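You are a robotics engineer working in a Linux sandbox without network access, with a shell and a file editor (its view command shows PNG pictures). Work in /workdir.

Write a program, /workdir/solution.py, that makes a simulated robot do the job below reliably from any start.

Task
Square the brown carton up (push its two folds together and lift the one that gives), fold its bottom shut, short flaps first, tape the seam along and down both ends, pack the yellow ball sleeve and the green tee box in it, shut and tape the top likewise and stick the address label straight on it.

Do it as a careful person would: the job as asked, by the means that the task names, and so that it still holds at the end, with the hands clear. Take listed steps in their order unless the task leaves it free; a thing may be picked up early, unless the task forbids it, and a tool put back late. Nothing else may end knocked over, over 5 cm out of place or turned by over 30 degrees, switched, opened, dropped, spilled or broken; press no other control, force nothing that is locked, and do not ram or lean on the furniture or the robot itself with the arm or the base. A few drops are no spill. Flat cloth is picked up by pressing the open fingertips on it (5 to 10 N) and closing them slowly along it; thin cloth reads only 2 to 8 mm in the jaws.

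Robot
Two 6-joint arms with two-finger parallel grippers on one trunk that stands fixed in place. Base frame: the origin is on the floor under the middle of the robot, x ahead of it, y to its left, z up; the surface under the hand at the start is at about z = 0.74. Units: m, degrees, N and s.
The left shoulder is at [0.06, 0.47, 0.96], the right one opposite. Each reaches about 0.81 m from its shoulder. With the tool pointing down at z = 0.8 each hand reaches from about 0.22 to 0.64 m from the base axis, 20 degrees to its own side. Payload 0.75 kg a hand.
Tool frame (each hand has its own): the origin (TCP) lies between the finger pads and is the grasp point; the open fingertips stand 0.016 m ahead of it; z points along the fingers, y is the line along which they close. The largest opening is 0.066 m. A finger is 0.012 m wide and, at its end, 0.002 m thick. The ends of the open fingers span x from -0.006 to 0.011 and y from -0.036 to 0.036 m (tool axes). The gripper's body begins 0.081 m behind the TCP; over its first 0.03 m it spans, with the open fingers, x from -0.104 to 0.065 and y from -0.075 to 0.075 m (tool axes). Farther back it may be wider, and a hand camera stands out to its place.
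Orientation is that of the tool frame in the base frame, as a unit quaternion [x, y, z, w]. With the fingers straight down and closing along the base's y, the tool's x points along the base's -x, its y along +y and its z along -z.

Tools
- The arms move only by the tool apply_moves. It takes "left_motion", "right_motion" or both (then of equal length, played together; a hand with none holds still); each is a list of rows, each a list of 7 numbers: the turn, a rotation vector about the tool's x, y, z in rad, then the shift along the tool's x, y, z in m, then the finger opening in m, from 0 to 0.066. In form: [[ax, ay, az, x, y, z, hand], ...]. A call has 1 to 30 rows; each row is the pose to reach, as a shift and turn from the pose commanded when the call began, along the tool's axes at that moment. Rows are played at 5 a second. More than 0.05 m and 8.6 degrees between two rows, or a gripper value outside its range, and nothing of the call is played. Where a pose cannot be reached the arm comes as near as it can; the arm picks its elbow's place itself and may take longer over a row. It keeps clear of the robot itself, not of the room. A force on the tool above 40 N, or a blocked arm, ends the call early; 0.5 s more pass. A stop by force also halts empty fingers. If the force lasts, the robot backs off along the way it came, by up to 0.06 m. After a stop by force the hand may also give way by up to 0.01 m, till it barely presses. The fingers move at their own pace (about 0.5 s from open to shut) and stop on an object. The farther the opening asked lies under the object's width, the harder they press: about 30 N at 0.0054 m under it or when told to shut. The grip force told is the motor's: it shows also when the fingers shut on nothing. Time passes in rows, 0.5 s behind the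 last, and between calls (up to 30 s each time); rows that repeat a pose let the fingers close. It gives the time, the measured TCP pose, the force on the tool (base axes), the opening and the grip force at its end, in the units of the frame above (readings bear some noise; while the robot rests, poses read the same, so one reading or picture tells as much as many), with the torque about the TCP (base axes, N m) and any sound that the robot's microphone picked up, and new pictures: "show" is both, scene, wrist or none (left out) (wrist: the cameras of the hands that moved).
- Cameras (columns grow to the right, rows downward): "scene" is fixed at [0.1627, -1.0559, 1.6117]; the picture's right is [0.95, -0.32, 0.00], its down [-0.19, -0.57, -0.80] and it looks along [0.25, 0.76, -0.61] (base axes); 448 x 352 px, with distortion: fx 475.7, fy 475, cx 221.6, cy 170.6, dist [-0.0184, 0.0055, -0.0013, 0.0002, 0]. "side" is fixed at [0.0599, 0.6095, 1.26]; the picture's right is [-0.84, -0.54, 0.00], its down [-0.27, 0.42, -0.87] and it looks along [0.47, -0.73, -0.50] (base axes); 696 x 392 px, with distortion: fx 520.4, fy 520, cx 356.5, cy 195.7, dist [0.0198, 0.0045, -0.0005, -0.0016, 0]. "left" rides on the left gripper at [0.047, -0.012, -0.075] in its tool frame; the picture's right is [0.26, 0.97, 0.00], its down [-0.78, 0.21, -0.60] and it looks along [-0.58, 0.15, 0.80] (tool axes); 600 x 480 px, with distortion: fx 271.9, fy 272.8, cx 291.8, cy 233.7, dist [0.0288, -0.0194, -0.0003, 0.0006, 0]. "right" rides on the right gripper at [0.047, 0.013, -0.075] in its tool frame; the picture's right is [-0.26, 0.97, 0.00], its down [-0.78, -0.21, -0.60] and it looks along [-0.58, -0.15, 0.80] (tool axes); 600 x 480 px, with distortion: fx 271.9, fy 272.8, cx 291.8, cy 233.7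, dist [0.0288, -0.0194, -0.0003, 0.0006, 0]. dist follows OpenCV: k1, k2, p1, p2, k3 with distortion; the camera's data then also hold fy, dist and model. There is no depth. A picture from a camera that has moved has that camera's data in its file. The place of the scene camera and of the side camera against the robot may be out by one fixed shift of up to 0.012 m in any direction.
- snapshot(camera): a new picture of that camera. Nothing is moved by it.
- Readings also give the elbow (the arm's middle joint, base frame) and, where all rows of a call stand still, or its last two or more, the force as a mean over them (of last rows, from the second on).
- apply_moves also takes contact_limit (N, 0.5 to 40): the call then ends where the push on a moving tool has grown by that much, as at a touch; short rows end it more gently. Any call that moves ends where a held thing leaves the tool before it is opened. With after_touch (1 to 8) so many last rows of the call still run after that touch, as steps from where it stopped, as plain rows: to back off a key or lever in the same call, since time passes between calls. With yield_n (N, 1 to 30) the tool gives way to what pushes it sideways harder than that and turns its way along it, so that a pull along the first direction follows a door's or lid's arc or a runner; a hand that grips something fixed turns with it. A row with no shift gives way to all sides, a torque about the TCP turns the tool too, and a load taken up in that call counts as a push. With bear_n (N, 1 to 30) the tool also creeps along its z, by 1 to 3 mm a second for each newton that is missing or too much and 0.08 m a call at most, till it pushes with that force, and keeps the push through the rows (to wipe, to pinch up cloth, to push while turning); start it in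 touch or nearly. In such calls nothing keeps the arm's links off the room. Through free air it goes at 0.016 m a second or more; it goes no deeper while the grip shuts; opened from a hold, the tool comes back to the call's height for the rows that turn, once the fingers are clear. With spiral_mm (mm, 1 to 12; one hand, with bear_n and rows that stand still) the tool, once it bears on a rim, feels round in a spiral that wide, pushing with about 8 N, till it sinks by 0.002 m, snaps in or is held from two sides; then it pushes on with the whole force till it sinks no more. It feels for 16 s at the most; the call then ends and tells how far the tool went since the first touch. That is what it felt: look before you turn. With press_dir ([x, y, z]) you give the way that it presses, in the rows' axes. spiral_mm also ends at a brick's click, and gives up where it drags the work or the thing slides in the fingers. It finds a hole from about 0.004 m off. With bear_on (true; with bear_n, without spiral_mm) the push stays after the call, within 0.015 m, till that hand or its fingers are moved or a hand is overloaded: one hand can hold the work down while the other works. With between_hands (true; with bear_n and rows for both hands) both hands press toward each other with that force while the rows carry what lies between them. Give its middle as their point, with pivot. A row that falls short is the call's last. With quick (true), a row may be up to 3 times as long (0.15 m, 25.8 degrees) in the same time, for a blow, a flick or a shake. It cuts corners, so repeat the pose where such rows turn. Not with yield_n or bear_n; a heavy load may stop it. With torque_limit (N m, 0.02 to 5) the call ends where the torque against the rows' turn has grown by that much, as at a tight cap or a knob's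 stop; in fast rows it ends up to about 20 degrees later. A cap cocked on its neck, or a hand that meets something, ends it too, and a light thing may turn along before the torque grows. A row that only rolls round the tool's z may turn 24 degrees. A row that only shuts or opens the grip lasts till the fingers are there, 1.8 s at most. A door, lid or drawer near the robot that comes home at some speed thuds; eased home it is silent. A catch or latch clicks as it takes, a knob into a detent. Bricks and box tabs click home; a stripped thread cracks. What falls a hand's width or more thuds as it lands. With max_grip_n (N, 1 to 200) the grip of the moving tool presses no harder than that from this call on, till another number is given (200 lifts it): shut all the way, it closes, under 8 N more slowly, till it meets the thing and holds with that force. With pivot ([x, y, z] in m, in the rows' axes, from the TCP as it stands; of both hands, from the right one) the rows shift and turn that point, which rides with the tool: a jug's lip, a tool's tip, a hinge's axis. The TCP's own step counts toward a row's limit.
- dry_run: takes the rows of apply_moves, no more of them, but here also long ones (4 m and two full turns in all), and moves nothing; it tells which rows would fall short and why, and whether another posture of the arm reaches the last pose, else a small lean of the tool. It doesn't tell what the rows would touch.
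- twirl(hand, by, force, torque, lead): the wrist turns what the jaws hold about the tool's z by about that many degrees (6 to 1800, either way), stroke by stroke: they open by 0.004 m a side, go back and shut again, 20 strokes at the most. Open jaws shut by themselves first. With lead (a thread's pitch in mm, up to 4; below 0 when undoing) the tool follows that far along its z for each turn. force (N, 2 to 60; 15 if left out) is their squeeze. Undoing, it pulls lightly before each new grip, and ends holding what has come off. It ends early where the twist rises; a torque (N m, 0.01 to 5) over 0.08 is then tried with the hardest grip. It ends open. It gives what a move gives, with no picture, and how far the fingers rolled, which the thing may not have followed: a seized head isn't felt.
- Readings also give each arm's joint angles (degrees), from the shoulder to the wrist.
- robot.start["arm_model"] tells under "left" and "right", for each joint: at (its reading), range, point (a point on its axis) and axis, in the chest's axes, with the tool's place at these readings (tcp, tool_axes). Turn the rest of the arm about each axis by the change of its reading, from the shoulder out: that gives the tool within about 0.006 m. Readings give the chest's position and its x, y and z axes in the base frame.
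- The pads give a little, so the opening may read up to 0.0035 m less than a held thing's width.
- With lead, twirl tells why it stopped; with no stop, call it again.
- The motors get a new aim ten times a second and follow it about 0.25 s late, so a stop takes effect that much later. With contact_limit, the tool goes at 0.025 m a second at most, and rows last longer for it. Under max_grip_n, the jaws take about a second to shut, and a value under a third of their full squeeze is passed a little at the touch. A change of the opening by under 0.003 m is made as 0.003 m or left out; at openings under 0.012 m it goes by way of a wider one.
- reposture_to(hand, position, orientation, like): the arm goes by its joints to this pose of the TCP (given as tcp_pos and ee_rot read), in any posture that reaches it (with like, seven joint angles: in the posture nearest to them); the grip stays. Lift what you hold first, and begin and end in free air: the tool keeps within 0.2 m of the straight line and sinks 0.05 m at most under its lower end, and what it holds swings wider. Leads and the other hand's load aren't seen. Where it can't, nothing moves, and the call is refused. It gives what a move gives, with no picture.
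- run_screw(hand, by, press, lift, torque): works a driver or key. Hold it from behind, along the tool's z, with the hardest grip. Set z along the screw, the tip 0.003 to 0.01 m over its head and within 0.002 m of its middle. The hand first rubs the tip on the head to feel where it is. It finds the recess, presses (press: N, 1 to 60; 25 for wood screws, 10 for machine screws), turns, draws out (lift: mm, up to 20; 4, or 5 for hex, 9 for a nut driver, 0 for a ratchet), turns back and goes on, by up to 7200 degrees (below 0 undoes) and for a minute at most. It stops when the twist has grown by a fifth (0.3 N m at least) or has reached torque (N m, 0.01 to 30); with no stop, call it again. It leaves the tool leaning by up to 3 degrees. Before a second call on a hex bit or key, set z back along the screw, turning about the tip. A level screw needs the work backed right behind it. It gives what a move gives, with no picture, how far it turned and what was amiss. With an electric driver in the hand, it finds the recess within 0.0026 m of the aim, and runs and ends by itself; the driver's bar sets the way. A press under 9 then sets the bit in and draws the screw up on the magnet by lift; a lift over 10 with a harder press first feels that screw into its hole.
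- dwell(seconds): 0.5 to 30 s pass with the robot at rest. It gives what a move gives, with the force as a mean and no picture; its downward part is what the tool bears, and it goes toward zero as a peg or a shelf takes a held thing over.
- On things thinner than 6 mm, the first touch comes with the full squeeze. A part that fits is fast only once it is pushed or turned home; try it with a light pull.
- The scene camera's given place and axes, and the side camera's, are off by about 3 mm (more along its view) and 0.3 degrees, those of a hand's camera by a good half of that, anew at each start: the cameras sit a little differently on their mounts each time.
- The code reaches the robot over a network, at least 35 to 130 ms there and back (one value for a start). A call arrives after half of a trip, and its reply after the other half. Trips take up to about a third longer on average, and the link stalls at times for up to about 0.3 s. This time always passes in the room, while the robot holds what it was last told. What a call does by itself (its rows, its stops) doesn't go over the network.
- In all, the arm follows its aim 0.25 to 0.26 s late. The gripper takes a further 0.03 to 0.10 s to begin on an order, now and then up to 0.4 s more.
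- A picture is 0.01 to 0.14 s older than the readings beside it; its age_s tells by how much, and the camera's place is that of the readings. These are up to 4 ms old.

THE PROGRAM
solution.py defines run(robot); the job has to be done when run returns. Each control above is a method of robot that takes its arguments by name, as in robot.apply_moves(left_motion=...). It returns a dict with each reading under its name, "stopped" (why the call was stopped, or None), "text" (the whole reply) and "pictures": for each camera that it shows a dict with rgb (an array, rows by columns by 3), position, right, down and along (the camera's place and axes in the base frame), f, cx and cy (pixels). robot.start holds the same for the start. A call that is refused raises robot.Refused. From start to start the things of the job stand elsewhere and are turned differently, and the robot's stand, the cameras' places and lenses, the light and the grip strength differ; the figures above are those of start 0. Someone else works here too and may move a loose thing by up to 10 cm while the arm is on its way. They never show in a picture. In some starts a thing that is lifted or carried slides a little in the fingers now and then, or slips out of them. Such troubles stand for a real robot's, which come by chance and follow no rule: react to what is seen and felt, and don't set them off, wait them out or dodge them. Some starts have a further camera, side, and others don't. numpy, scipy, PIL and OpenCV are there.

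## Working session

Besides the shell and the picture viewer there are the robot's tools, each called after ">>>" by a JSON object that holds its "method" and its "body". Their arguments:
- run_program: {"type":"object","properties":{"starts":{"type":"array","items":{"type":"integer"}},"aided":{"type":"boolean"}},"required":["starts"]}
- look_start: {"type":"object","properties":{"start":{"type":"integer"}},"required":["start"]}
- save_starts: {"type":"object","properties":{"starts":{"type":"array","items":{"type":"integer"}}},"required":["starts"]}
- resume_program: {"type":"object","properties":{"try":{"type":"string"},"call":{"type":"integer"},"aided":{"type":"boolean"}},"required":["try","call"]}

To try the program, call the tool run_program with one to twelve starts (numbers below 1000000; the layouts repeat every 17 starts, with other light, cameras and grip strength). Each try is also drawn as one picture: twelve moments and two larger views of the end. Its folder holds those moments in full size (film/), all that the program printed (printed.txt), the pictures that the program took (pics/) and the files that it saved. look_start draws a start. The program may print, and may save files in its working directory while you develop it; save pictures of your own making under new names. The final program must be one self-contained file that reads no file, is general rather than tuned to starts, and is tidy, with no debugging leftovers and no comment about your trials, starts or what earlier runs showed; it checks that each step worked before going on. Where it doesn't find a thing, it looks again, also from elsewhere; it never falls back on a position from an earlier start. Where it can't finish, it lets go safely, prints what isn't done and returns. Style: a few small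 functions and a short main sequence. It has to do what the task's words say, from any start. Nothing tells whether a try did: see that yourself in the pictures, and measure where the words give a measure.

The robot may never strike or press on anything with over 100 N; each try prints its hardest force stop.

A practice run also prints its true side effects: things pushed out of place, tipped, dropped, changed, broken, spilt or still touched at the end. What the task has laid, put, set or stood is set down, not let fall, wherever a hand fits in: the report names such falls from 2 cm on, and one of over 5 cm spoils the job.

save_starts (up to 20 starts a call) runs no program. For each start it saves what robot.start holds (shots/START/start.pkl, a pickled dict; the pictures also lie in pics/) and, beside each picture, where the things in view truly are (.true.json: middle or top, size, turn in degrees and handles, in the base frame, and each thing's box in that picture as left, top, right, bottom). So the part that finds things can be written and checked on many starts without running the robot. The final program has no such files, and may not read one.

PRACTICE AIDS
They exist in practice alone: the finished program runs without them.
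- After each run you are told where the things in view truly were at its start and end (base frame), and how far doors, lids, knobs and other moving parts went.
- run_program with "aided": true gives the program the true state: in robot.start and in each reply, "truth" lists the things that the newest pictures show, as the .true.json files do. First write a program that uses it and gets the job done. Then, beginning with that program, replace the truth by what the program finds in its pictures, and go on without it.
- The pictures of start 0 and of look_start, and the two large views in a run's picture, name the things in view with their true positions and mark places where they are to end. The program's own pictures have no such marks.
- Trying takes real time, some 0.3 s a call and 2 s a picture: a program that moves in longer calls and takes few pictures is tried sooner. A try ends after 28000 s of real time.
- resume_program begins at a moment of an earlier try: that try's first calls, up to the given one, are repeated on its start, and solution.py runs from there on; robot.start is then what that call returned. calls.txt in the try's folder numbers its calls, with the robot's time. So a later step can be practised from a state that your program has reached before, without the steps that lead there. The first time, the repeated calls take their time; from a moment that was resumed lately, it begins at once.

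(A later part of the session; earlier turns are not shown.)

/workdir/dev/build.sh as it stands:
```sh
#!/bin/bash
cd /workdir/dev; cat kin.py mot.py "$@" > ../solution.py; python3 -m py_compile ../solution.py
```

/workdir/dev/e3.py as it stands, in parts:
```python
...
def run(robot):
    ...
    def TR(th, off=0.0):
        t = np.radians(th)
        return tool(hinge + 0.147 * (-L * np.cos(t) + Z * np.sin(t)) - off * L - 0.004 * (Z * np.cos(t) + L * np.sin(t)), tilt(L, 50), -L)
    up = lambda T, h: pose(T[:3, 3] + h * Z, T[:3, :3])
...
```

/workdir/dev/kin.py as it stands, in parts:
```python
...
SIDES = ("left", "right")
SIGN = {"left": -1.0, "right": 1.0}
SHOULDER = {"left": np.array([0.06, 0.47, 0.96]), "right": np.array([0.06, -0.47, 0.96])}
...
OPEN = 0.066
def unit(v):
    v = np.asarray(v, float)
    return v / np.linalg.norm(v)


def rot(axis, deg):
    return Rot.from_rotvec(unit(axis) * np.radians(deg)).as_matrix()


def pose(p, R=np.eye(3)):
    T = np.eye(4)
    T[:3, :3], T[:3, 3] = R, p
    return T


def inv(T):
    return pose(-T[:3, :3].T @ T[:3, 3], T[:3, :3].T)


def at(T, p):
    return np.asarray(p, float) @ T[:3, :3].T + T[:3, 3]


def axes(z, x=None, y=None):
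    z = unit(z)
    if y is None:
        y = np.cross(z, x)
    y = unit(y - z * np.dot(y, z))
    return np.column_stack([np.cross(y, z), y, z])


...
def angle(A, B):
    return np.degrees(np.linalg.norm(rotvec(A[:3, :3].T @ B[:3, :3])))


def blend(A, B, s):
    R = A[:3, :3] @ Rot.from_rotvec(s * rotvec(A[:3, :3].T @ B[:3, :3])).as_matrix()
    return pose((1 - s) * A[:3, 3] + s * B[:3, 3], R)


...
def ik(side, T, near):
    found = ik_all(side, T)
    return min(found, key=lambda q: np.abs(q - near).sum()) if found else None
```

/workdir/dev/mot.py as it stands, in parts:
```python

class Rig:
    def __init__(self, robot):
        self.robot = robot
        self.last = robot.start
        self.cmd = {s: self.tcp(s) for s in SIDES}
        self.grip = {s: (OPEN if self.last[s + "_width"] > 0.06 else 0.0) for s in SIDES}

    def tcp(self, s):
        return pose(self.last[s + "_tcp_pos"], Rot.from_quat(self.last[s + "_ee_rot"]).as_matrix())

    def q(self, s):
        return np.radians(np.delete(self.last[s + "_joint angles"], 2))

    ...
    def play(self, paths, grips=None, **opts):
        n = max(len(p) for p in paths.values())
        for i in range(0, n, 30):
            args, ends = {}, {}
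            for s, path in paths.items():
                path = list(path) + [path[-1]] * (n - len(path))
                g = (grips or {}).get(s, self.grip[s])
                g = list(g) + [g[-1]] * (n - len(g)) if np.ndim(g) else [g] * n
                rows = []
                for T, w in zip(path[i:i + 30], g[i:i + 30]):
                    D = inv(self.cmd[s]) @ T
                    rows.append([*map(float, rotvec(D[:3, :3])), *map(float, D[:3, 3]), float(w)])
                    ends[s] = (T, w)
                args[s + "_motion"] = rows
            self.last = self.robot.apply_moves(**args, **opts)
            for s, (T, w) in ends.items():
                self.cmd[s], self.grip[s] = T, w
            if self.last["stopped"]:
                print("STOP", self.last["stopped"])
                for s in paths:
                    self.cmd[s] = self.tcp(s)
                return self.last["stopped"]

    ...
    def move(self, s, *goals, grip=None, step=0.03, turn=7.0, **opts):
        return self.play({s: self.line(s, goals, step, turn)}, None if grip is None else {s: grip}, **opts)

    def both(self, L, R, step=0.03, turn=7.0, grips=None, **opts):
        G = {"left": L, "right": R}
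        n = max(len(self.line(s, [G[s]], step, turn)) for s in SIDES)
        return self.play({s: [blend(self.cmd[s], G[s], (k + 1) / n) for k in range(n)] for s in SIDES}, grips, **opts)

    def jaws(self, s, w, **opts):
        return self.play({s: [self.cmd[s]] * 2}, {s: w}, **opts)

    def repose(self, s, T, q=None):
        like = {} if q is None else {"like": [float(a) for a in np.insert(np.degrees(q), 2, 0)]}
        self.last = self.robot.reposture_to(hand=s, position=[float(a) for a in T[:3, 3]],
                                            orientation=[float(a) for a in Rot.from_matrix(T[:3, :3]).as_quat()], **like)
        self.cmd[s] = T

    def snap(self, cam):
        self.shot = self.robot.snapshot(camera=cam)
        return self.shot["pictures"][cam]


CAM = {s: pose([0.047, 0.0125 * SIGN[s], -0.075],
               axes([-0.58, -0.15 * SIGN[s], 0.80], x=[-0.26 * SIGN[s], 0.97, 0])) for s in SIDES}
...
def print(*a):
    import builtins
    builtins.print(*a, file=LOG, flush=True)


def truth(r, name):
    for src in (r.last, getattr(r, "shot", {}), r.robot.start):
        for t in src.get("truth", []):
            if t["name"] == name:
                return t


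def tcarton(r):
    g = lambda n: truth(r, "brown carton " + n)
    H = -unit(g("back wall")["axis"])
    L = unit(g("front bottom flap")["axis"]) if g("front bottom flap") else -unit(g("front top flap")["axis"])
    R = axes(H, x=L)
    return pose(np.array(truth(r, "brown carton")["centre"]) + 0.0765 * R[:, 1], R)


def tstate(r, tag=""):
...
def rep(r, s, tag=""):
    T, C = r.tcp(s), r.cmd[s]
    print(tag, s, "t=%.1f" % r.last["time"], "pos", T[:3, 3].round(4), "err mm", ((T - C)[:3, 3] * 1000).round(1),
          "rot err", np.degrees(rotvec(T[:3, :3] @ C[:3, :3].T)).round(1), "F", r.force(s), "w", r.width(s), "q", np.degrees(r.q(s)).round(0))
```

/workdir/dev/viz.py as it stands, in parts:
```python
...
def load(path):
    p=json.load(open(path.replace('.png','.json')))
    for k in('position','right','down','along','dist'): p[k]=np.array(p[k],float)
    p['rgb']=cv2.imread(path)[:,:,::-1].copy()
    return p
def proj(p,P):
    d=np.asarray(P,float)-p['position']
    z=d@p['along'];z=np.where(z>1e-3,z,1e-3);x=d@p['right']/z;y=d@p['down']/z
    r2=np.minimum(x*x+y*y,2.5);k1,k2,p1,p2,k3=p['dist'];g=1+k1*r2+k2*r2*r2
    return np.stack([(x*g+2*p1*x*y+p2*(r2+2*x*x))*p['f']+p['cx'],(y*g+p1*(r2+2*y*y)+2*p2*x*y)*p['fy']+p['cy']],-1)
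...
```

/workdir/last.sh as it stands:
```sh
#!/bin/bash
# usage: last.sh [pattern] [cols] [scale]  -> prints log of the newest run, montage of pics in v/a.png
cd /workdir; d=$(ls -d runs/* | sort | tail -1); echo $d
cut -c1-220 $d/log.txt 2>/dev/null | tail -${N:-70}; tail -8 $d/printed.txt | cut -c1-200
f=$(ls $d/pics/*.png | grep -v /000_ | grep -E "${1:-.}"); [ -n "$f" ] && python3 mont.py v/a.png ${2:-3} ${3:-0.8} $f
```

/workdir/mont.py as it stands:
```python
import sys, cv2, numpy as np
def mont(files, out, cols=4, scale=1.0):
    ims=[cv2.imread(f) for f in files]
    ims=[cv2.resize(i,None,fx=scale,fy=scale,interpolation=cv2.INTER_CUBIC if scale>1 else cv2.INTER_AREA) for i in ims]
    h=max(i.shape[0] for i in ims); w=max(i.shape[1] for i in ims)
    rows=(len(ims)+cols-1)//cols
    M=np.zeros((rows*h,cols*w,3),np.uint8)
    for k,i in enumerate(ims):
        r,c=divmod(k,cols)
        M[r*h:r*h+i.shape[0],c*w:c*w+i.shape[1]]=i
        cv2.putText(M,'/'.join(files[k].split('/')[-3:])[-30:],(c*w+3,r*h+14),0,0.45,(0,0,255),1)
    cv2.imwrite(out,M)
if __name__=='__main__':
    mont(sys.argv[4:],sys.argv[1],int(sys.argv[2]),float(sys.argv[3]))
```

```bash
cd /workdir/dev; python3 - <<'E'
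from viz import *
import pickle,glob
Ts=pickle.load(open('../runs/007_start12/h.pkl','rb'))
fs=[f for f in sorted(glob.glob('../runs/007_start12/pics/*right.png')) if '/000_' not in f]
ims=[]
for T,f,ax in zip(Ts,fs,(0,0,1,1,1)):
    p=load(f);res=.0006
    u,v=np.meshgrid(np.arange(-.14,.14,res),np.arange(-.26,.04,res))
    P=T[:3,3]+u[...,None]*T[:3,ax]+v[...,None]*T[:3,2]
    m=proj(p,P).astype(np.float32)
    im=cv2.remap(p['rgb'][:,:,::-1],m[...,0],m[...,1],cv2.INTER_CUBIC)
    im=(255*(im/255.)**0.55).astype(np.uint8)
    for a in np.arange(-.26,.14,.02):
        x=int(round((a+.14)/res));y=int(round((a+.26)/res))
        if 0<=x<im.shape[1]: im[::3,x]=(255,128,0);cv2.putText(im,'%d'%round(a*1000),(x,10),0,0.35,(0,0,255))
        if 0<=y<im.shape[0]: im[y,::3]=(255,128,0);cv2.putText(im,'%d'%round(a*1000),(0,y),0,0.35,(0,0,255))
    ims.append(im)
cv2.imwrite('../v/a.png',np.hstack(ims[1:]))
E
```

```text
(no output)
```

View /workdir/v/a.png

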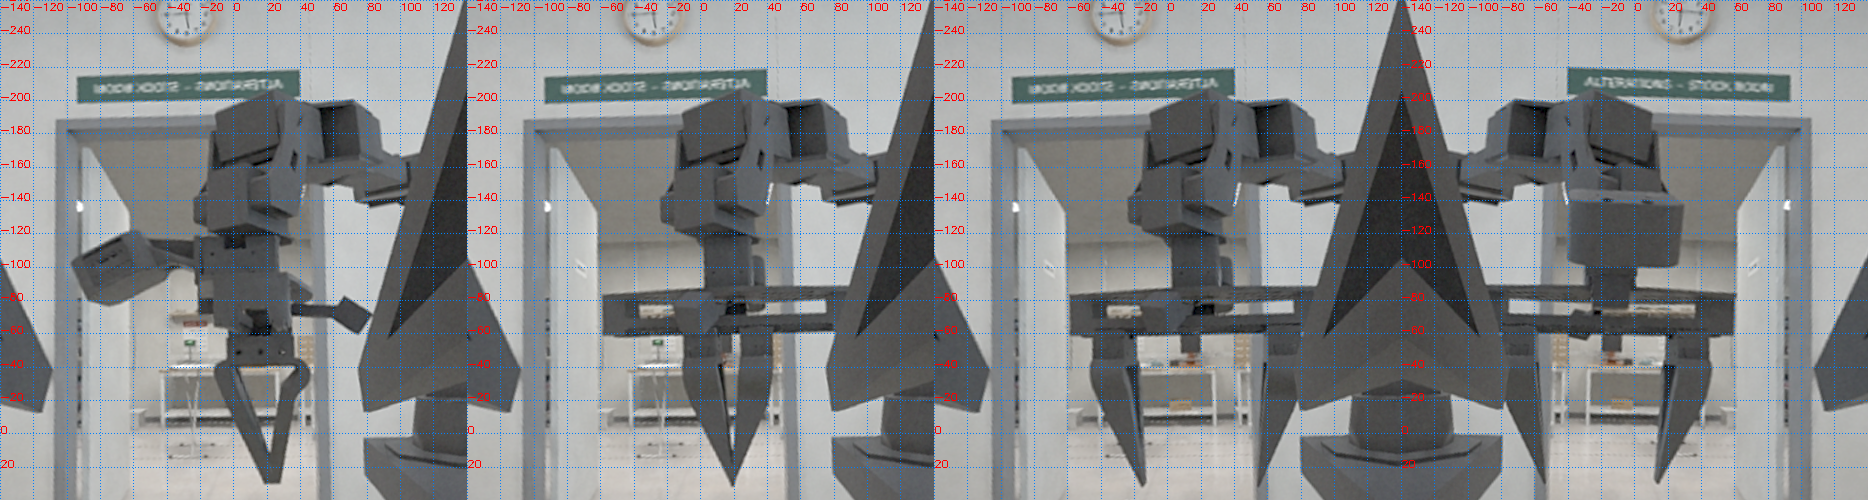

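```bash
cd /workdir/dev; sed -i 's/tilt(L, 50), -L)/tilt(L, 40), -L)/' e3.py; ./build.sh e3.py
```

```text
(no output)
```

>>> {"method": "run_program", "body": {"starts": [10], "aided": true}}

```text
start 10: the program ran to its end; ended at 48 s after 17 calls; force stops 0; side effects: mail carton left is still touched; mail balls is still touched; picture: runs/008_start10/film.png
truly, at the start (base frame, m): brown carton middle [0.44, -0.148, 0.742], turned -81.0 degrees; yellow ball sleeve middle [0.368, 0.134, 0.763], turned 90.0 degrees; brown carton inside top [0.396, -0.155, 0.818], turned -81.0 degrees; green tee box middle [0.479, 0.145, 0.755], turned 175.0 degrees; address label middle [0.586, 0.138, 0.815], turned -73.0 degrees; label feeder middle [0.62, 0.148, 0.777], turned -73.0 degrees; brown carton left bottom flap middle [0.352, -0.131, 0.748], turned to 0.0 degrees (shut 90.0, open 0.0); brown carton front bottom flap middle [0.353, -0.162, 0.742], turned to 0.0 degrees (shut 90.0, open 0.0); brown carton left wall middle [0.436, -0.118, 0.748], turned to 2.0 degrees (shut 90.0, open 0.0); brown carton back bottom flap middle [0.376, -0.31, 0.751], turned to 0.0 degrees (shut 90.0, open 0.0); brown carton left top flap middle [0.52, -0.105, 0.748], turned to 0.0 degrees (shut 90.0, open 0.0); brown carton right bottom flap middle [0.384, -0.339, 0.744], turned to -0.0 degrees (shut 90.0, open 0.0); brown carton front top flap middle [0.528, -0.134, 0.742], turned to 0.0 degrees (shut 90.0, open 0.0); brown carton back wall middle [0.463, -0.296, 0.751], turned to 178.0 degrees (shut 90.0, open 0.0); brown carton right wall middle [0.468, -0.326, 0.744], turned to 2.0 degrees (shut 90.0, open 0.0)
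truly, at the end (base frame, m): brown carton middle [0.444, -0.139, 0.742], turned -83.0 degrees; yellow ball sleeve middle [0.372, 0.133, 0.77], turned 90.0 degrees; brown carton inside top [0.4, -0.144, 0.818], turned -83.0 degrees; green tee box middle [0.479, 0.145, 0.755], turned 175.0 degrees; address label middle [0.586, 0.138, 0.815], turned -73.0 degrees; brown carton left wall middle [0.44, -0.109, 0.748], turned to 2.0 degrees (shut 90.0, open 0.0); brown carton left bottom flap middle [0.356, -0.119, 0.748], turned to 0.0 degrees (shut 90.0, open 0.0); brown carton left top flap middle [0.525, -0.099, 0.748], turned to 0.0 degrees (shut 90.0, open 0.0); brown carton front bottom flap middle [0.356, -0.149, 0.742], turned to 0.0 degrees (shut 90.0, open 0.0); brown carton right wall middle [0.465, -0.318, 0.744], turned to 2.0 degrees (shut 90.0, open 0.0); brown carton front top flap middle [0.532, -0.128, 0.742], turned to 0.0 degrees (shut 90.0, open 0.0); brown carton back wall middle [0.461, -0.288, 0.751], turned to 178.0 degrees (shut 90.0, open 0.0); brown carton right top flap middle [0.549, -0.308, 0.744], turned to -0.0 degrees (shut 90.0, open 0.0); brown carton right bottom flap middle [0.38, -0.327, 0.744], turned to -0.0 degrees (shut 90.0, open 0.0); brown carton back top flap middle [0.55, -0.277, 0.751], turned to 0.0 degrees (shut 90.0, open 0.0); brown carton back bottom flap middle [0.373, -0.298, 0.751], turned to 0.0 degrees (shut 90.0, open 0.0)
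truly, parts that move: brown carton left bottom flap turns from 90 (shut) to 0 (open) degrees: 0 at the start, 0 to 0 on the way, 0 at the end; brown carton front bottom flap turns from 90 (shut) to 0 (open) degrees: 0 at the start, 0 to 0 on the way, 0 at the end; brown carton left wall turns from 90 (shut) to 0 (open) degrees: 2 at the start, 2 to 2 on the way, 2 at the end; brown carton back bottom flap turns from 90 (shut) to 0 (open) degrees: 0 at the start, 0 to 0 on the way, 0 at the end; brown carton left top flap turns from 90 (shut) to 0 (open) degrees: 0 at the start, 0 to 0 on the way, 0 at the end; brown carton right bottom flap turns from 90 (shut) to 0 (open) degrees: -0 at the start, -0 to -0 on the way, -0 at the end; brown carton front top flap turns from 90 (shut) to 0 (open) degrees: 0 at the start, 0 to 0 on the way, 0 at the end; brown carton back wall turns from 90 (shut) to 0 (open) degrees: 178 at the start, 178 to 178 on the way, 178 at the end
```

```bash
cd /workdir; ./last.sh . 4 0.7
```

```text
runs/008_start10
[ 0.45572956 -0.25181513  0.7435    ] [ 0.42427044 -0.04418487  0.7435    ]
 left t=7.8 pos [ 0.4267 -0.0239  0.7689] err mm [ 5.8 -1.7 15.1] rot err [-1.1 -0.6  0.4] F [-1.8  3.3 20.4] w 0.0661 q [ 46.  50.  79.  56.  26. -81.]
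 right t=7.8 pos [ 0.4782 -0.4273  0.759 ] err mm [-4.1 -0.2  5.2] rot err [ 0.9 -0.2  1.2] F [-14.5  -1.7  22.6] w 0.0644 q [ -11.   44.   95.   42.   65. -138.]
 left t=10.0 pos [ 0.4272 -0.0239  0.7691] err mm [ 6.3 -1.7 15.3] rot err [-1.2 -0.8  0.2] F [-2.2  2.7 19.7] w 0.0661 q [ 46.  50.  79.  56.  26. -82.]
 right t=10.0 pos [ 0.4808 -0.4232  0.7591] err mm [  4.2 -33.7   5.3] rot err [ 0.1 -0.5 -2.9] F [ -9.8 -12.8  22. ] w 0.064 q [ -11.   42.   97.   45.   62. -136.]
 t=10 walls    2  178 | bot LRFB    0    0    0    0 | top    0    0    0    0 [0.44, -0.148, 0.742] -81.0 0
 right t=11.2 pos [ 0.4733 -0.4003  0.7638] err mm [ -4.   -6.4 -13.5] rot err [-0.   1.3 -0.5] F [ 5.3 -2.5 -2.9] w 0.0661 q [  -7.   42.   98.   44.   63. -134.]
10 t=11 walls    2  178 | bot LRFB    0    0    0    0 | top    0    0    0    0 [0.442, -0.137, 0.742] -83.0 0
 right t=12.4 pos [ 0.4731 -0.3887  0.7886] err mm [ -3.3  -0.7 -13.7] rot err [ 0.2  1.6 -0.1] F [ 5.2  0.5 -3.4] w 0.0661 q [  -6.   38.   98.   44.   65. -131.]
20 t=12 walls    2  178 | bot LRFB    0    0    0    0 | top    0    0    0    0 [0.443, -0.137, 0.742] -83.0 0
 right t=14.2 pos [ 0.4709 -0.3654  0.8336] err mm [ -1.8  -1.4 -13.6] rot err [ 0.1  1.5 -0.1] F [ 4.3 -0.7 -3.8] w 0.0661 q [  -3.   32.   99.   43.   67. -125.]
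40 t=14 walls    2  178 | bot LRFB    0    0    0    0 | top    0    0    0    0 [0.443, -0.138, 0.742] -83.0 0
 right t=16.0 pos [ 0.4644 -0.3282  0.8667] err mm [ -2.6  -2.  -14.4] rot err [-0.3  1.6  0.1] F [ 4.5  0.  -2.4] w 0.0661 q [   2.   27.  100.   44.   67. -119.]
60 t=16 walls    2  178 | bot LRFB    0    0    0    0 | top    0    0    0    0 [0.443, -0.138, 0.742] -83.0 0
 right t=18.1 pos [ 0.4496 -0.2573  0.8852] err mm [ -6.5  -3.2 -17.6] rot err [-0.6  2.5  0.3] F [ 0.5  0.6 -3. ] w 0.0661 q [  12.   24.  100.   45.   64. -110.]
90 t=18 walls    2  178 | bot LRFB    0    0    0    0 | top    0    0    0    0 [0.443, -0.138, 0.742] -83.0 0
released t=22 walls    2  178 | bot LRFB    0    0    0    0 | top    0    0    0    0 [0.443, -0.138, 0.742] -83.0 0
5 s t=27 walls    2  178 | bot LRFB    0    0    0    0 | top    0    0    0    0 [0.443, -0.138, 0.742] -83.0 0
25 s t=48 walls    2  178 | bot LRFB    0    0    0    0 | top    0    0    0    0 [0.444, -0.139, 0.742] -83.0 0
```

```bash
cd /workdir/dev; python3 - <<'E'
s=open('mot.py').read()
s=s.replace('''            self.last = self.robot.apply_moves(**args, **opts)
''','''            before = dict(self.cmd)
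            self.last = self.robot.apply_moves(**args, **opts)
''')
s=s.replace('''                print("STOP", self.last["stopped"])
                for s in paths:
                    self.cmd[s] = self.tcp(s)
''','''                why = self.last["stopped"]
                print("STOP", why[:110])
                for s, path in paths.items():
                    if "row's line" in why:
                        pts = [before[s]] + list(path[i:i + 30])
                        fine = [blend(A, B, k / 20) for A, B in zip(pts, pts[1:]) for k in range(21)] or pts
                        P = self.tcp(s)
                        self.cmd[s] = min(fine, key=lambda T: np.linalg.norm((T - P)[:3, 3]) + 0.001 * angle(T, P))
                    else:
                        self.cmd[s] = self.tcp(s)
''')
s=s.replace('''    def jaws(self''','''    def settle(self, s, T, tol=0.0015, tries=3):
        for _ in range(tries):
            P = self.tcp(s)
            miss = T[:3, 3] - P[:3, 3]
            if np.linalg.norm(miss) < tol:
                break
            C = self.cmd[s]
            self.move(s, pose(C[:3, 3] + miss, T[:3, :3] @ P[:3, :3].T @ C[:3, :3]))

    def shift(self, s, d, **opts):
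        return self.move(s, moved(self.cmd[s], d), **opts)

    def touch(self, s, d, limit=3.0):
        return self.shift(s, d, step=0.005, contact_limit=limit)

    def goto(self, s, T):
        self.repose(s, T, ik(s, T, self.q(s) * [1, 1, 1, 0, 0, 0] + [0, 0, 0, 0, 1, 0]))

    def jaws(self''')
s=s.replace('''class Rig:''','''def moved(T, d):
    return pose(T[:3, 3] + d, T[:3, :3])


def tool(tip, z, x=None, y=None):
    R = axes(z, x, y)
    return pose(tip - 0.016 * R[:, 2], R)


def tilt(d, a):
    return unit(d) * np.sin(np.radians(a)) - Z * np.cos(np.radians(a))


def heading(deg):
    return np.array([np.cos(np.radians(deg)), np.sin(np.radians(deg)), 0])


class Rig:''')
open('mot.py','w').write(s)
E
cat > hack.py <<'E'


def park(r, name, to, s="left"):
    t = truth(r, name)
    d = heading(t["yaw"])
    c = np.array(t["centre"])
    if d @ (c - SHOULDER[s]) < 0: d = -d
    for a in (0, 10, 20, 30):
        T = pose([c[0], c[1], max(0.762, c[2])], axes(tilt(d, a), x=-d))
        if ik(s, moved(T, 0.1 * Z), r.q(s)) is not None: break
    r.goto(s, moved(T, 0.1 * Z)); r.move(s, T, grip=OPEN)
    r.jaws(s, 0, max_grip_n=10); r.shift(s, 0.09 * Z)
    T2 = pose([to[0], to[1], T[2, 3] + 0.002], T[:3, :3])
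    r.move(s, moved(T2, 0.09 * Z)); r.move(s, T2); r.jaws(s, OPEN, max_grip_n=200); r.shift(s, 0.12 * Z)
E
cat > e3.py <<'E'

def run(robot):
    r = Rig(robot)
    park(r, "yellow ball sleeve", [0.34, 0.32]); park(r, "green tee box", [0.46, 0.32])
    B = tcarton(r)
    L, H = B[:3, 0], B[:3, 2]
    hinge = at(B, [-0.105, -0.075, 0]); fold = at(B, [0.105, -0.075, 0])
    TL = tool(fold + 0.012 * L, tilt(-L, 45), L)
    def TR(th, off=0.0):
        t = np.radians(th)
        return tool(hinge + 0.147 * (-L * np.cos(t) + Z * np.sin(t)) - off * L - 0.004 * (Z * np.cos(t) + L * np.sin(t)), tilt(L, 45), -L)
    r.goto("left", moved(TL, 0.12 * Z)); r.goto("right", moved(TR(0, 0.02), 0.12 * Z))
    r.both(moved(TL, 0.02 * Z), moved(TR(0, 0.02), 0.02 * Z))
    for s in SIDES:
        r.touch(s, -0.03 * Z); rep(r, s)
    r.snap("scene"); r.snap("side")
    for k in range(7):
        r.shift("right", 0.006 * L); rep(r, "right"); tstate(r)
    rep(r, "left"); r.snap("right"); r.snap("scene")
    for th in (10, 20, 40, 60, 90):
        r.move("right", TR(th, -0.014), step=0.01); rep(r, "right"); tstate(r, th)
    r.snap("scene"); r.snap("side")
    r.move("right", TR(90, 0.03), TR(60, 0.05), step=0.01); tstate(r, "released")
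    r.last = robot.dwell(seconds=5); tstate(r, "5 s")
    r.last = robot.dwell(seconds=20); tstate(r, "25 s")
    r.snap("scene"); r.snap("side")
E
./build.sh hack.py e3.py
```

```text
(no output)
```

>>> {"method": "run_program", "body": {"starts": [10], "aided": true}}

```text
start 10: the program ran to its end; ended at 79 s after 44 calls; force stops 0; side effects: none; picture: runs/009_start10/film.png
truly, at the start (base frame, m): brown carton middle [0.44, -0.148, 0.742], turned -81.0 degrees; yellow ball sleeve middle [0.368, 0.134, 0.763], turned 90.0 degrees; brown carton inside top [0.396, -0.155, 0.818], turned -81.0 degrees; green tee box middle [0.479, 0.145, 0.755], turned 175.0 degrees; address label middle [0.586, 0.138, 0.815], turned -73.0 degrees; label feeder middle [0.62, 0.148, 0.777], turned -73.0 degrees; brown carton left bottom flap middle [0.352, -0.131, 0.748], turned to 0.0 degrees (shut 90.0, open 0.0); brown carton front bottom flap middle [0.353, -0.162, 0.742], turned to 0.0 degrees (shut 90.0, open 0.0); brown carton left wall middle [0.436, -0.118, 0.748], turned to 2.0 degrees (shut 90.0, open 0.0); brown carton back bottom flap middle [0.376, -0.31, 0.751], turned to 0.0 degrees (shut 90.0, open 0.0); brown carton left top flap middle [0.52, -0.105, 0.748], turned to 0.0 degrees (shut 90.0, open 0.0); brown carton right bottom flap middle [0.384, -0.339, 0.744], turned to -0.0 degrees (shut 90.0, open 0.0); brown carton front top flap middle [0.528, -0.134, 0.742], turned to 0.0 degrees (shut 90.0, open 0.0); brown carton back wall middle [0.463, -0.296, 0.751], turned to 178.0 degrees (shut 90.0, open 0.0); brown carton right wall middle [0.468, -0.326, 0.744], turned to 2.0 degrees (shut 90.0, open 0.0)
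truly, at the end (base frame, m): brown carton middle [0.446, -0.131, 0.742], turned -84.0 degrees; yellow ball sleeve middle [0.339, 0.321, 0.763], turned 88.0 degrees; brown carton inside top [0.401, -0.135, 0.818], turned -84.0 degrees; green tee box middle [0.473, 0.15, 0.755], turned 165.0 degrees; address label middle [0.586, 0.138, 0.815], turned -73.0 degrees; brown carton left wall middle [0.442, -0.101, 0.748], turned to 2.0 degrees (shut 90.0, open 0.0); brown carton left bottom flap middle [0.358, -0.11, 0.748], turned to 0.4 degrees (shut 90.0, open 0.0); brown carton front bottom flap middle [0.357, -0.14, 0.742], turned to 0.0 degrees (shut 90.0, open 0.0); brown carton left top flap middle [0.527, -0.092, 0.748], turned to 0.0 degrees (shut 90.0, open 0.0); brown carton right wall middle [0.464, -0.31, 0.744], turned to 2.0 degrees (shut 90.0, open 0.0); brown carton front top flap middle [0.534, -0.122, 0.742], turned to 0.0 degrees (shut 90.0, open 0.0); brown carton back wall middle [0.461, -0.28, 0.751], turned to 178.0 degrees (shut 90.0, open 0.0); brown carton right top flap middle [0.548, -0.302, 0.744], turned to -0.0 degrees (shut 90.0, open 0.0); brown carton right bottom flap middle [0.379, -0.319, 0.744], turned to -0.0 degrees (shut 90.0, open 0.0); brown carton back top flap middle [0.549, -0.271, 0.751], turned to 0.0 degrees (shut 90.0, open 0.0); brown carton back bottom flap middle [0.372, -0.289, 0.751], turned to 0.0 degrees (shut 90.0, open 0.0)
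truly, parts that move: brown carton left bottom flap turns from 90 (shut) to 0 (open) degrees: 0 at the start, 0 to 0.4 on the way, 0.4 at the end; brown carton front bottom flap turns from 90 (shut) to 0 (open) degrees: 0 at the start, 0 to 0 on the way, 0 at the end; brown carton left wall turns from 90 (shut) to 0 (open) degrees: 2 at the start, 2 to 2 on the way, 2 at the end; brown carton back bottom flap turns from 90 (shut) to 0 (open) degrees: 0 at the start, 0 to 0 on the way, 0 at the end; brown carton left top flap turns from 90 (shut) to 0 (open) degrees: 0 at the start, 0 to 0 on the way, 0 at the end; brown carton right bottom flap turns from 90 (shut) to 0 (open) degrees: -0 at the start, -0 to -0 on the way, -0 at the end; brown carton front top flap turns from 90 (shut) to 0 (open) degrees: 0 at the start, 0 to 0 on the way, 0 at the end; brown carton back wall turns from 90 (shut) to 0 (open) degrees: 178 at the start, 178 to 178 on the way, 178 at the end
```

```bash
cd /workdir; ./last.sh . 4 0.7
```

```text
runs/009_start10
STOP stopped in row 3 (left hand): the held thing left the tool; the commanded pose is now the measured one
STOP stopped in row 2 (left hand): the force on the tool changed by as much as was asked; the commanded pose now li
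 left t=33.5 pos [ 0.4168 -0.0181  0.7674] err mm [-4.   3.   0.1] rot err [0.6 1.6 0.8] F [ 1.3 -1.4  1.8] w 0.0658 q [ 46.  49.  84.  70.  26. -93.]
STOP stopped in row 4 (right hand): the force on the tool changed by as much as was asked; the commanded pose now l
 right t=34.9 pos [ 0.4767 -0.4274  0.76  ] err mm [-5.7  0.7 -0.1] rot err [-0.1  0.4  0.7] F [-1.   0.1 -0.1] w 0.0658 q [ -12.   45.   94.   45.   69. -139.]
 right t=35.8 pos [ 0.477  -0.427   0.7602] err mm [-4.5 -4.8  0.1] rot err [-0.  1.  0.] F [ 2.8 -2.5 -0.5] w 0.0658 q [ -12.   45.   94.   45.   69. -138.]
 t=36 walls    2  178 | bot LRFB    0    0    0    0 | top    0    -    0    0 [0.44, -0.148, 0.742] -81.0 0
 right t=36.6 pos [ 0.4768 -0.4219  0.7601] err mm [-3.8 -5.6  0. ] rot err [0.2 0.9 0. ] F [ 4.  -3.4  1.4] w 0.0658 q [ -12.   45.   94.   45.   68. -138.]
 t=37 walls    2  178 | bot LRFB    0    0    0    0 | top    0    -    0    0 [0.44, -0.148, 0.742] -81.0 0
 right t=37.4 pos [ 0.4769 -0.4204  0.7602] err mm [ -2.8 -10.1   0.1] rot err [ 0.1  0.8 -0.7] F [ 3.6 -4.8  1.2] w 0.0658 q [ -12.   45.   95.   46.   68. -138.]
 t=37 walls    2  178 | bot LRFB    0    0    0    0 | top    0    -    0    0 [0.44, -0.148, 0.742] -81.0 0
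 right t=38.2 pos [ 0.4761 -0.4157  0.7601] err mm [ -2.7 -11.3   0. ] rot err [-0.1  0.8 -0.9] F [ 3.7 -4.2  1.1] w 0.0658 q [ -11.   45.   96.   46.   67. -138.]
 t=38 walls    2  178 | bot LRFB    0    0    0    0 | top    0    -    0    0 [0.44, -0.148, 0.742] -81.0 0
 right t=39.0 pos [ 0.4759 -0.4108  0.7602] err mm [ -2.  -12.3   0.1] rot err [-0.1  0.8 -0.9] F [ 3.9 -3.7 -1.4] w 0.0658 q [ -10.   44.   96.   47.   67. -138.]
 t=39 walls    2  178 | bot LRFB    0    0    0    0 | top    0    -    0    0 [0.442, -0.145, 0.742] -82.0 0
 right t=39.7 pos [ 0.4748 -0.4028  0.7602] err mm [ -2.2 -10.3   0.1] rot err [-0.   0.9 -0.6] F [ 4.1 -3.5  0.7] w 0.0658 q [  -9.   44.   96.   47.   66. -138.]
 t=40 walls    2  178 | bot LRFB    0    0    0    0 | top    0    -    0    0 [0.444, -0.138, 0.742] -84.0 0
 right t=40.5 pos [ 0.4743 -0.3991  0.7603] err mm [ -1.9 -12.5   0.2] rot err [-0.   0.9 -1. ] F [ 4.  -3.1 -0.3] w 0.0661 q [  -9.   44.   97.   48.   66. -137.]
 t=40 walls    2  178 | bot LRFB    0    0    0    0 | top    0    -    0    0 [0.445, -0.134, 0.742] -85.0 0
 left t=40.5 pos [ 0.4167 -0.0179  0.7674] err mm [-4.1  3.2  0.1] rot err [0.8 1.8 0.8] F [0.  0.2 0.5] w 0.0661 q [ 46.  49.  84.  69.  26. -92.]
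 right t=41.6 pos [ 0.4717 -0.3931  0.7719] err mm [-5.4 -0.1 -4.5] rot err [-0.   1.2  0.3] F [ 3.7 -0.4 -3.9] w 0.0661 q [  -8.   42.   97.   47.   67. -136.]
10 t=42 walls    2  178 | bot LRFB    0    0    0    0 | top    0    0    0    0 [0.445, -0.131, 0.742] -84.0 0
 right t=42.8 pos [ 0.472  -0.3882  0.7963] err mm [-4.2 -1.1 -5. ] rot err [ 0.   1.3 -0. ] F [ 4.2 -0.8 -2.8] w 0.0661 q [  -7.   39.   98.   47.   68. -134.]
20 t=43 walls    2  178 | bot LRFB    0    0    0    0 | top    0    0    0    0 [0.445, -0.131, 0.742] -84.0 0
 right t=44.6 pos [ 0.4691 -0.3645  0.8425] err mm [-3.5 -1.5 -3.7] rot err [-0.1  1.2  0.2] F [ 5.3 -0.6 -3. ] w 0.0661 q [  -4.   32.   99.   47.   70. -128.]
40 t=45 walls    2  178 | bot LRFB    0    0    0    0 | top    0    0    0    0 [0.445, -0.131, 0.742] -84.0 0
 right t=46.4 pos [ 0.4635 -0.326   0.8756] err mm [-3.4 -0.7 -4.5] rot err [-0.4  1.3  0.5] F [ 5.3  0.3 -2.4] w 0.0661 q [   1.   27.  100.   47.   70. -122.]
60 t=46 walls    2  178 | bot LRFB    0    0    0    0 | top    0    0    0    0 [0.445, -0.131, 0.742] -84.0 0
 right t=48.5 pos [ 0.4496 -0.2553  0.8949] err mm [-6.3 -2.2 -6.9] rot err [-0.7  1.8  0.7] F [ 3.5  0.  -2.8] w 0.0661 q [  10.   24.  101.   50.   66. -114.]
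90 t=48 walls    2  178 | bot LRFB    0    0    0    0 | top    0    0    0    0 [0.445, -0.131, 0.742] -84.0 0
released t=52 walls    2  178 | bot LRFB    0    0    0    0 | top    0    0    0    0 [0.445, -0.131, 0.742] -84.0 0
5 s t=58 walls    2  178 | bot LRFB    0    0    0    0 | top    0    0    0    0 [0.446, -0.131, 0.742] -84.0 0
25 s t=78 walls    2  178 | bot LRFB    0    0    0    0 | top    0    0    0    0 [0.446, -0.131, 0.742] -84.0 0
```

```bash
cd /workdir/dev; cat > e5.py <<'E'

def run(robot):
    import pickle
    r = Rig(robot)
    B = tcarton(r)
    c = at(B, [-0.075, -0.07, 0])
    rng = np.random.default_rng(3)
    out = []
    D = axes(-Z, y=Y)
    r.goto("left", pose([0.3, 0.4, 1.05], D))
    for s, n in (("right", 14), ("left", 8)):
        k = 0
        while k < n:
            eye = c + [rng.uniform(-.25, .05), rng.uniform(-.2, .2) - SIGN[s] * 0.0 + (0.1 if s == "left" else 0), rng.uniform(.25, .36)]
            T = pose(eye, axes(c - eye, x=Y) @ rot(Z, rng.uniform(0, 360)) @ rot(X, -18)) @ inv(CAM[s])
            q = ik(s, T, np.array([0, 0, 1, 0, 1, 0]))
            if q is None or T[2, 3] < 0.9 or T[0, 3] > 0.52 or T[2, 2] > -0.3 or abs(q[3]) > 1.8: continue
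            try: r.repose(s, T, q)
            except robot.Refused: continue
            p = r.snap(s); k += 1
            out.append((s, r.q(s), r.tcp(s), p, r.last[s + "_wrist_force"], q))
        r.goto(s, pose([0.3, -SIGN[s] * 0.4, 1.05], D))
    pickle.dump((robot.start["truth"], out), open("cal.pkl", "wb"))
E
./build.sh e5.py
```

```text
(no output)
```

>>> {"method": "run_program", "body": {"starts": [12,13], "aided": true}}

```text
start 12: the program crashed; ended at 0 s after 0 calls; force stops 0; side effects: none; picture: runs/010_start12/film.png
truly, at the start (base frame, m): yellow ball sleeve middle [0.369, 0.038, 0.763], turned -115.0 degrees; brown carton inside top [0.435, -0.175, 0.818], turned -90.0 degrees; green tee box middle [0.491, 0.074, 0.755], turned -166.0 degrees; address label middle [0.601, 0.08, 0.815], turned -90.0 degrees; brown carton left bottom flap middle [0.395, -0.145, 0.748], turned to 0.0 degrees (shut 90.0, open 0.0); brown carton front bottom flap middle [0.391, -0.175, 0.742], turned to 0.0 degrees (shut 90.0, open 0.0); brown carton back bottom flap middle [0.391, -0.325, 0.751], turned to 0.0 degrees (shut 90.0, open 0.0); brown carton left wall middle [0.48, -0.145, 0.748], turned to 2.0 degrees (shut 90.0, open 0.0); brown carton right bottom flap middle [0.395, -0.355, 0.744], turned to -0.0 degrees (shut 90.0, open 0.0); brown carton back wall middle [0.48, -0.325, 0.751], turned to 178.0 degrees (shut 90.0, open 0.0); brown carton right wall middle [0.48, -0.355, 0.744], turned to 2.0 degrees (shut 90.0, open 0.0); brown carton left top flap middle [0.565, -0.145, 0.748], turned to 0.0 degrees (shut 90.0, open 0.0); brown carton front top flap middle [0.569, -0.175, 0.742], turned to 0.0 degrees (shut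 90.0, open 0.0); brown carton back top flap middle [0.569, -0.325, 0.751], turned to 0.0 degrees (shut 90.0, open 0.0)
truly, at the end (base frame, m): yellow ball sleeve middle [0.369, 0.038, 0.763], turned -115.0 degrees; brown carton inside top [0.435, -0.175, 0.818], turned -90.0 degrees; green tee box middle [0.491, 0.074, 0.755], turned -166.0 degrees; address label middle [0.601, 0.08, 0.815], turned -90.0 degrees; brown carton left bottom flap middle [0.395, -0.145, 0.748], turned to 0.0 degrees (shut 90.0, open 0.0); brown carton front bottom flap middle [0.391, -0.175, 0.742], turned to 0.0 degrees (shut 90.0, open 0.0); brown carton back bottom flap middle [0.391, -0.325, 0.751], turned to 0.0 degrees (shut 90.0, open 0.0); brown carton left wall middle [0.48, -0.145, 0.748], turned to 2.0 degrees (shut 90.0, open 0.0); brown carton right bottom flap middle [0.395, -0.355, 0.744], turned to -0.0 degrees (shut 90.0, open 0.0); brown carton back wall middle [0.48, -0.325, 0.751], turned to 178.0 degrees (shut 90.0, open 0.0); brown carton right wall middle [0.48, -0.355, 0.744], turned to 2.0 degrees (shut 90.0, open 0.0); brown carton left top flap middle [0.565, -0.145, 0.748], turned to 0.0 degrees (shut 90.0, open 0.0); brown carton front top flap middle [0.569, -0.175, 0.742], turned to 0.0 degrees (shut 90.0, open 0.0); brown carton back top flap middle [0.569, -0.325, 0.751], turned to 0.0 degrees (shut 90.0, open 0.0)
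truly, parts that move: brown carton left bottom flap turns from 90 (shut) to 0 (open) degrees: 0 at the start, 0 to 0 on the way, 0 at the end; brown carton front bottom flap turns from 90 (shut) to 0 (open) degrees: 0 at the start, 0 to 0 on the way, 0 at the end; brown carton back bottom flap turns from 90 (shut) to 0 (open) degrees: 0 at the start, 0 to 0 on the way, 0 at the end; brown carton left wall turns from 90 (shut) to 0 (open) degrees: 2 at the start, 2 to 2 on the way, 2 at the end; brown carton right bottom flap turns from 90 (shut) to 0 (open) degrees: -0 at the start, -0 to -0 on the way, -0 at the end; brown carton back wall turns from 90 (shut) to 0 (open) degrees: 178 at the start, 178 to 178 on the way, 178 at the end; brown carton right wall turns from 90 (shut) to 0 (open) degrees: 2 at the start, 2 to 2 on the way, 2 at the end; brown carton left top flap turns from 90 (shut) to 0 (open) degrees: 0 at the start, 0 to 0 on the way, 0 at the end
Traceback (most recent call last):
  File "solution.py", line 280, in run
    B = tcarton(r)
  File "solution.py", line 260, in tcarton
    return pose(np.array(truth(r, "brown carton")["centre"]) + 0.0765 * R[:, 1], R)
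                         ~~~~~~~~~~~~~~~~~~~~~~~~^^^^^^^^^^
TypeError: 'NoneType' object is not subscriptable

start 13: the program ran to its end; ended at 67 s after 47 calls; force stops 0; side effects: none; picture: runs/010_start13/film.png
truly, at the start (base frame, m): brown carton middle [0.48, -0.225, 0.742], turned -90.0 degrees; yellow ball sleeve middle [0.494, 0.112, 0.763], turned -171.0 degrees; brown carton inside top [0.435, -0.225, 0.818], turned -90.0 degrees; green tee box middle [0.455, -0.009, 0.755], turned 73.0 degrees; address label middle [0.601, 0.03, 0.815], turned -90.0 degrees; brown carton back bottom flap middle [0.391, -0.375, 0.751], turned to 0.0 degrees (shut 90.0, open 0.0); brown carton front bottom flap middle [0.391, -0.225, 0.742], turned to 0.0 degrees (shut 90.0, open 0.0); brown carton left bottom flap middle [0.395, -0.195, 0.748], turned to 0.0 degrees (shut 90.0, open 0.0); brown carton right bottom flap middle [0.395, -0.405, 0.744], turned to -0.0 degrees (shut 90.0, open 0.0); brown carton back wall middle [0.48, -0.375, 0.751], turned to 178.0 degrees (shut 90.0, open 0.0); brown carton left wall middle [0.48, -0.195, 0.748], turned to 2.0 degrees (shut 90.0, open 0.0); brown carton right wall middle [0.48, -0.405, 0.744], turned to 2.0 degrees (shut 90.0, open 0.0); brown carton back top flap middle [0.569, -0.375, 0.751], turned to 0.0 degrees (shut 90.0, open 0.0); brown carton left top flap middle [0.565, -0.195, 0.748], turned to 0.0 degrees (shut 90.0, open 0.0); brown carton front top flap middle [0.569, -0.225, 0.742], turned to 0.0 degrees (shut 90.0, open 0.0); brown carton right top flap middle [0.565, -0.405, 0.744], turned to -0.0 degrees (shut 90.0, open 0.0)
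truly, at the end (base frame, m): brown carton middle [0.48, -0.225, 0.742], turned -90.0 degrees; yellow ball sleeve middle [0.494, 0.112, 0.763], turned -171.0 degrees; brown carton inside top [0.435, -0.225, 0.818], turned -90.0 degrees; green tee box middle [0.455, -0.009, 0.755], turned 73.0 degrees; address label middle [0.601, 0.03, 0.815], turned -90.0 degrees; brown carton back bottom flap middle [0.391, -0.375, 0.751], turned to 0.0 degrees (shut 90.0, open 0.0); brown carton right bottom flap middle [0.395, -0.405, 0.744], turned to -0.0 degrees (shut 90.0, open 0.0); brown carton back wall middle [0.48, -0.375, 0.751], turned to 178.0 degrees (shut 90.0, open 0.0); brown carton right wall middle [0.48, -0.405, 0.744], turned to 2.0 degrees (shut 90.0, open 0.0); brown carton front bottom flap middle [0.391, -0.225, 0.742], turned to 0.0 degrees (shut 90.0, open 0.0); brown carton left bottom flap middle [0.395, -0.195, 0.748], turned to 0.0 degrees (shut 90.0, open 0.0); brown carton back top flap middle [0.569, -0.375, 0.751], turned to 0.0 degrees (shut 90.0, open 0.0); brown carton right top flap middle [0.565, -0.405, 0.744], turned to -0.0 degrees (shut 90.0, open 0.0); brown carton left wall middle [0.48, -0.195, 0.748], turned to 2.0 degrees (shut 90.0, open 0.0); red tape gun middle [0.524, -0.626, 0.769], turned 10.0 degrees; brown carton front top flap middle [0.569, -0.225, 0.742], turned to 0.0 degrees (shut 90.0, open 0.0)
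truly, parts that move: brown carton back bottom flap turns from 90 (shut) to 0 (open) degrees: 0 at the start, 0 to 0 on the way, 0 at the end; brown carton front bottom flap turns from 90 (shut) to 0 (open) degrees: 0 at the start, 0 to 0 on the way, 0 at the end; brown carton left bottom flap turns from 90 (shut) to 0 (open) degrees: 0 at the start, 0 to 0 on the way, 0 at the end; brown carton right bottom flap turns from 90 (shut) to 0 (open) degrees: -0 at the start, -0 to -0 on the way, -0 at the end; brown carton back wall turns from 90 (shut) to 0 (open) degrees: 178 at the start, 178 to 178 on the way, 178 at the end; brown carton left wall turns from 90 (shut) to 0 (open) degrees: 2 at the start, 2 to 2 on the way, 2 at the end; brown carton right wall turns from 90 (shut) to 0 (open) degrees: 2 at the start, 2 to 2 on the way, 2 at the end; brown carton back top flap turns from 90 (shut) to 0 (open) degrees: 0 at the start, 0 to 0 on the way, 0 at the end
```

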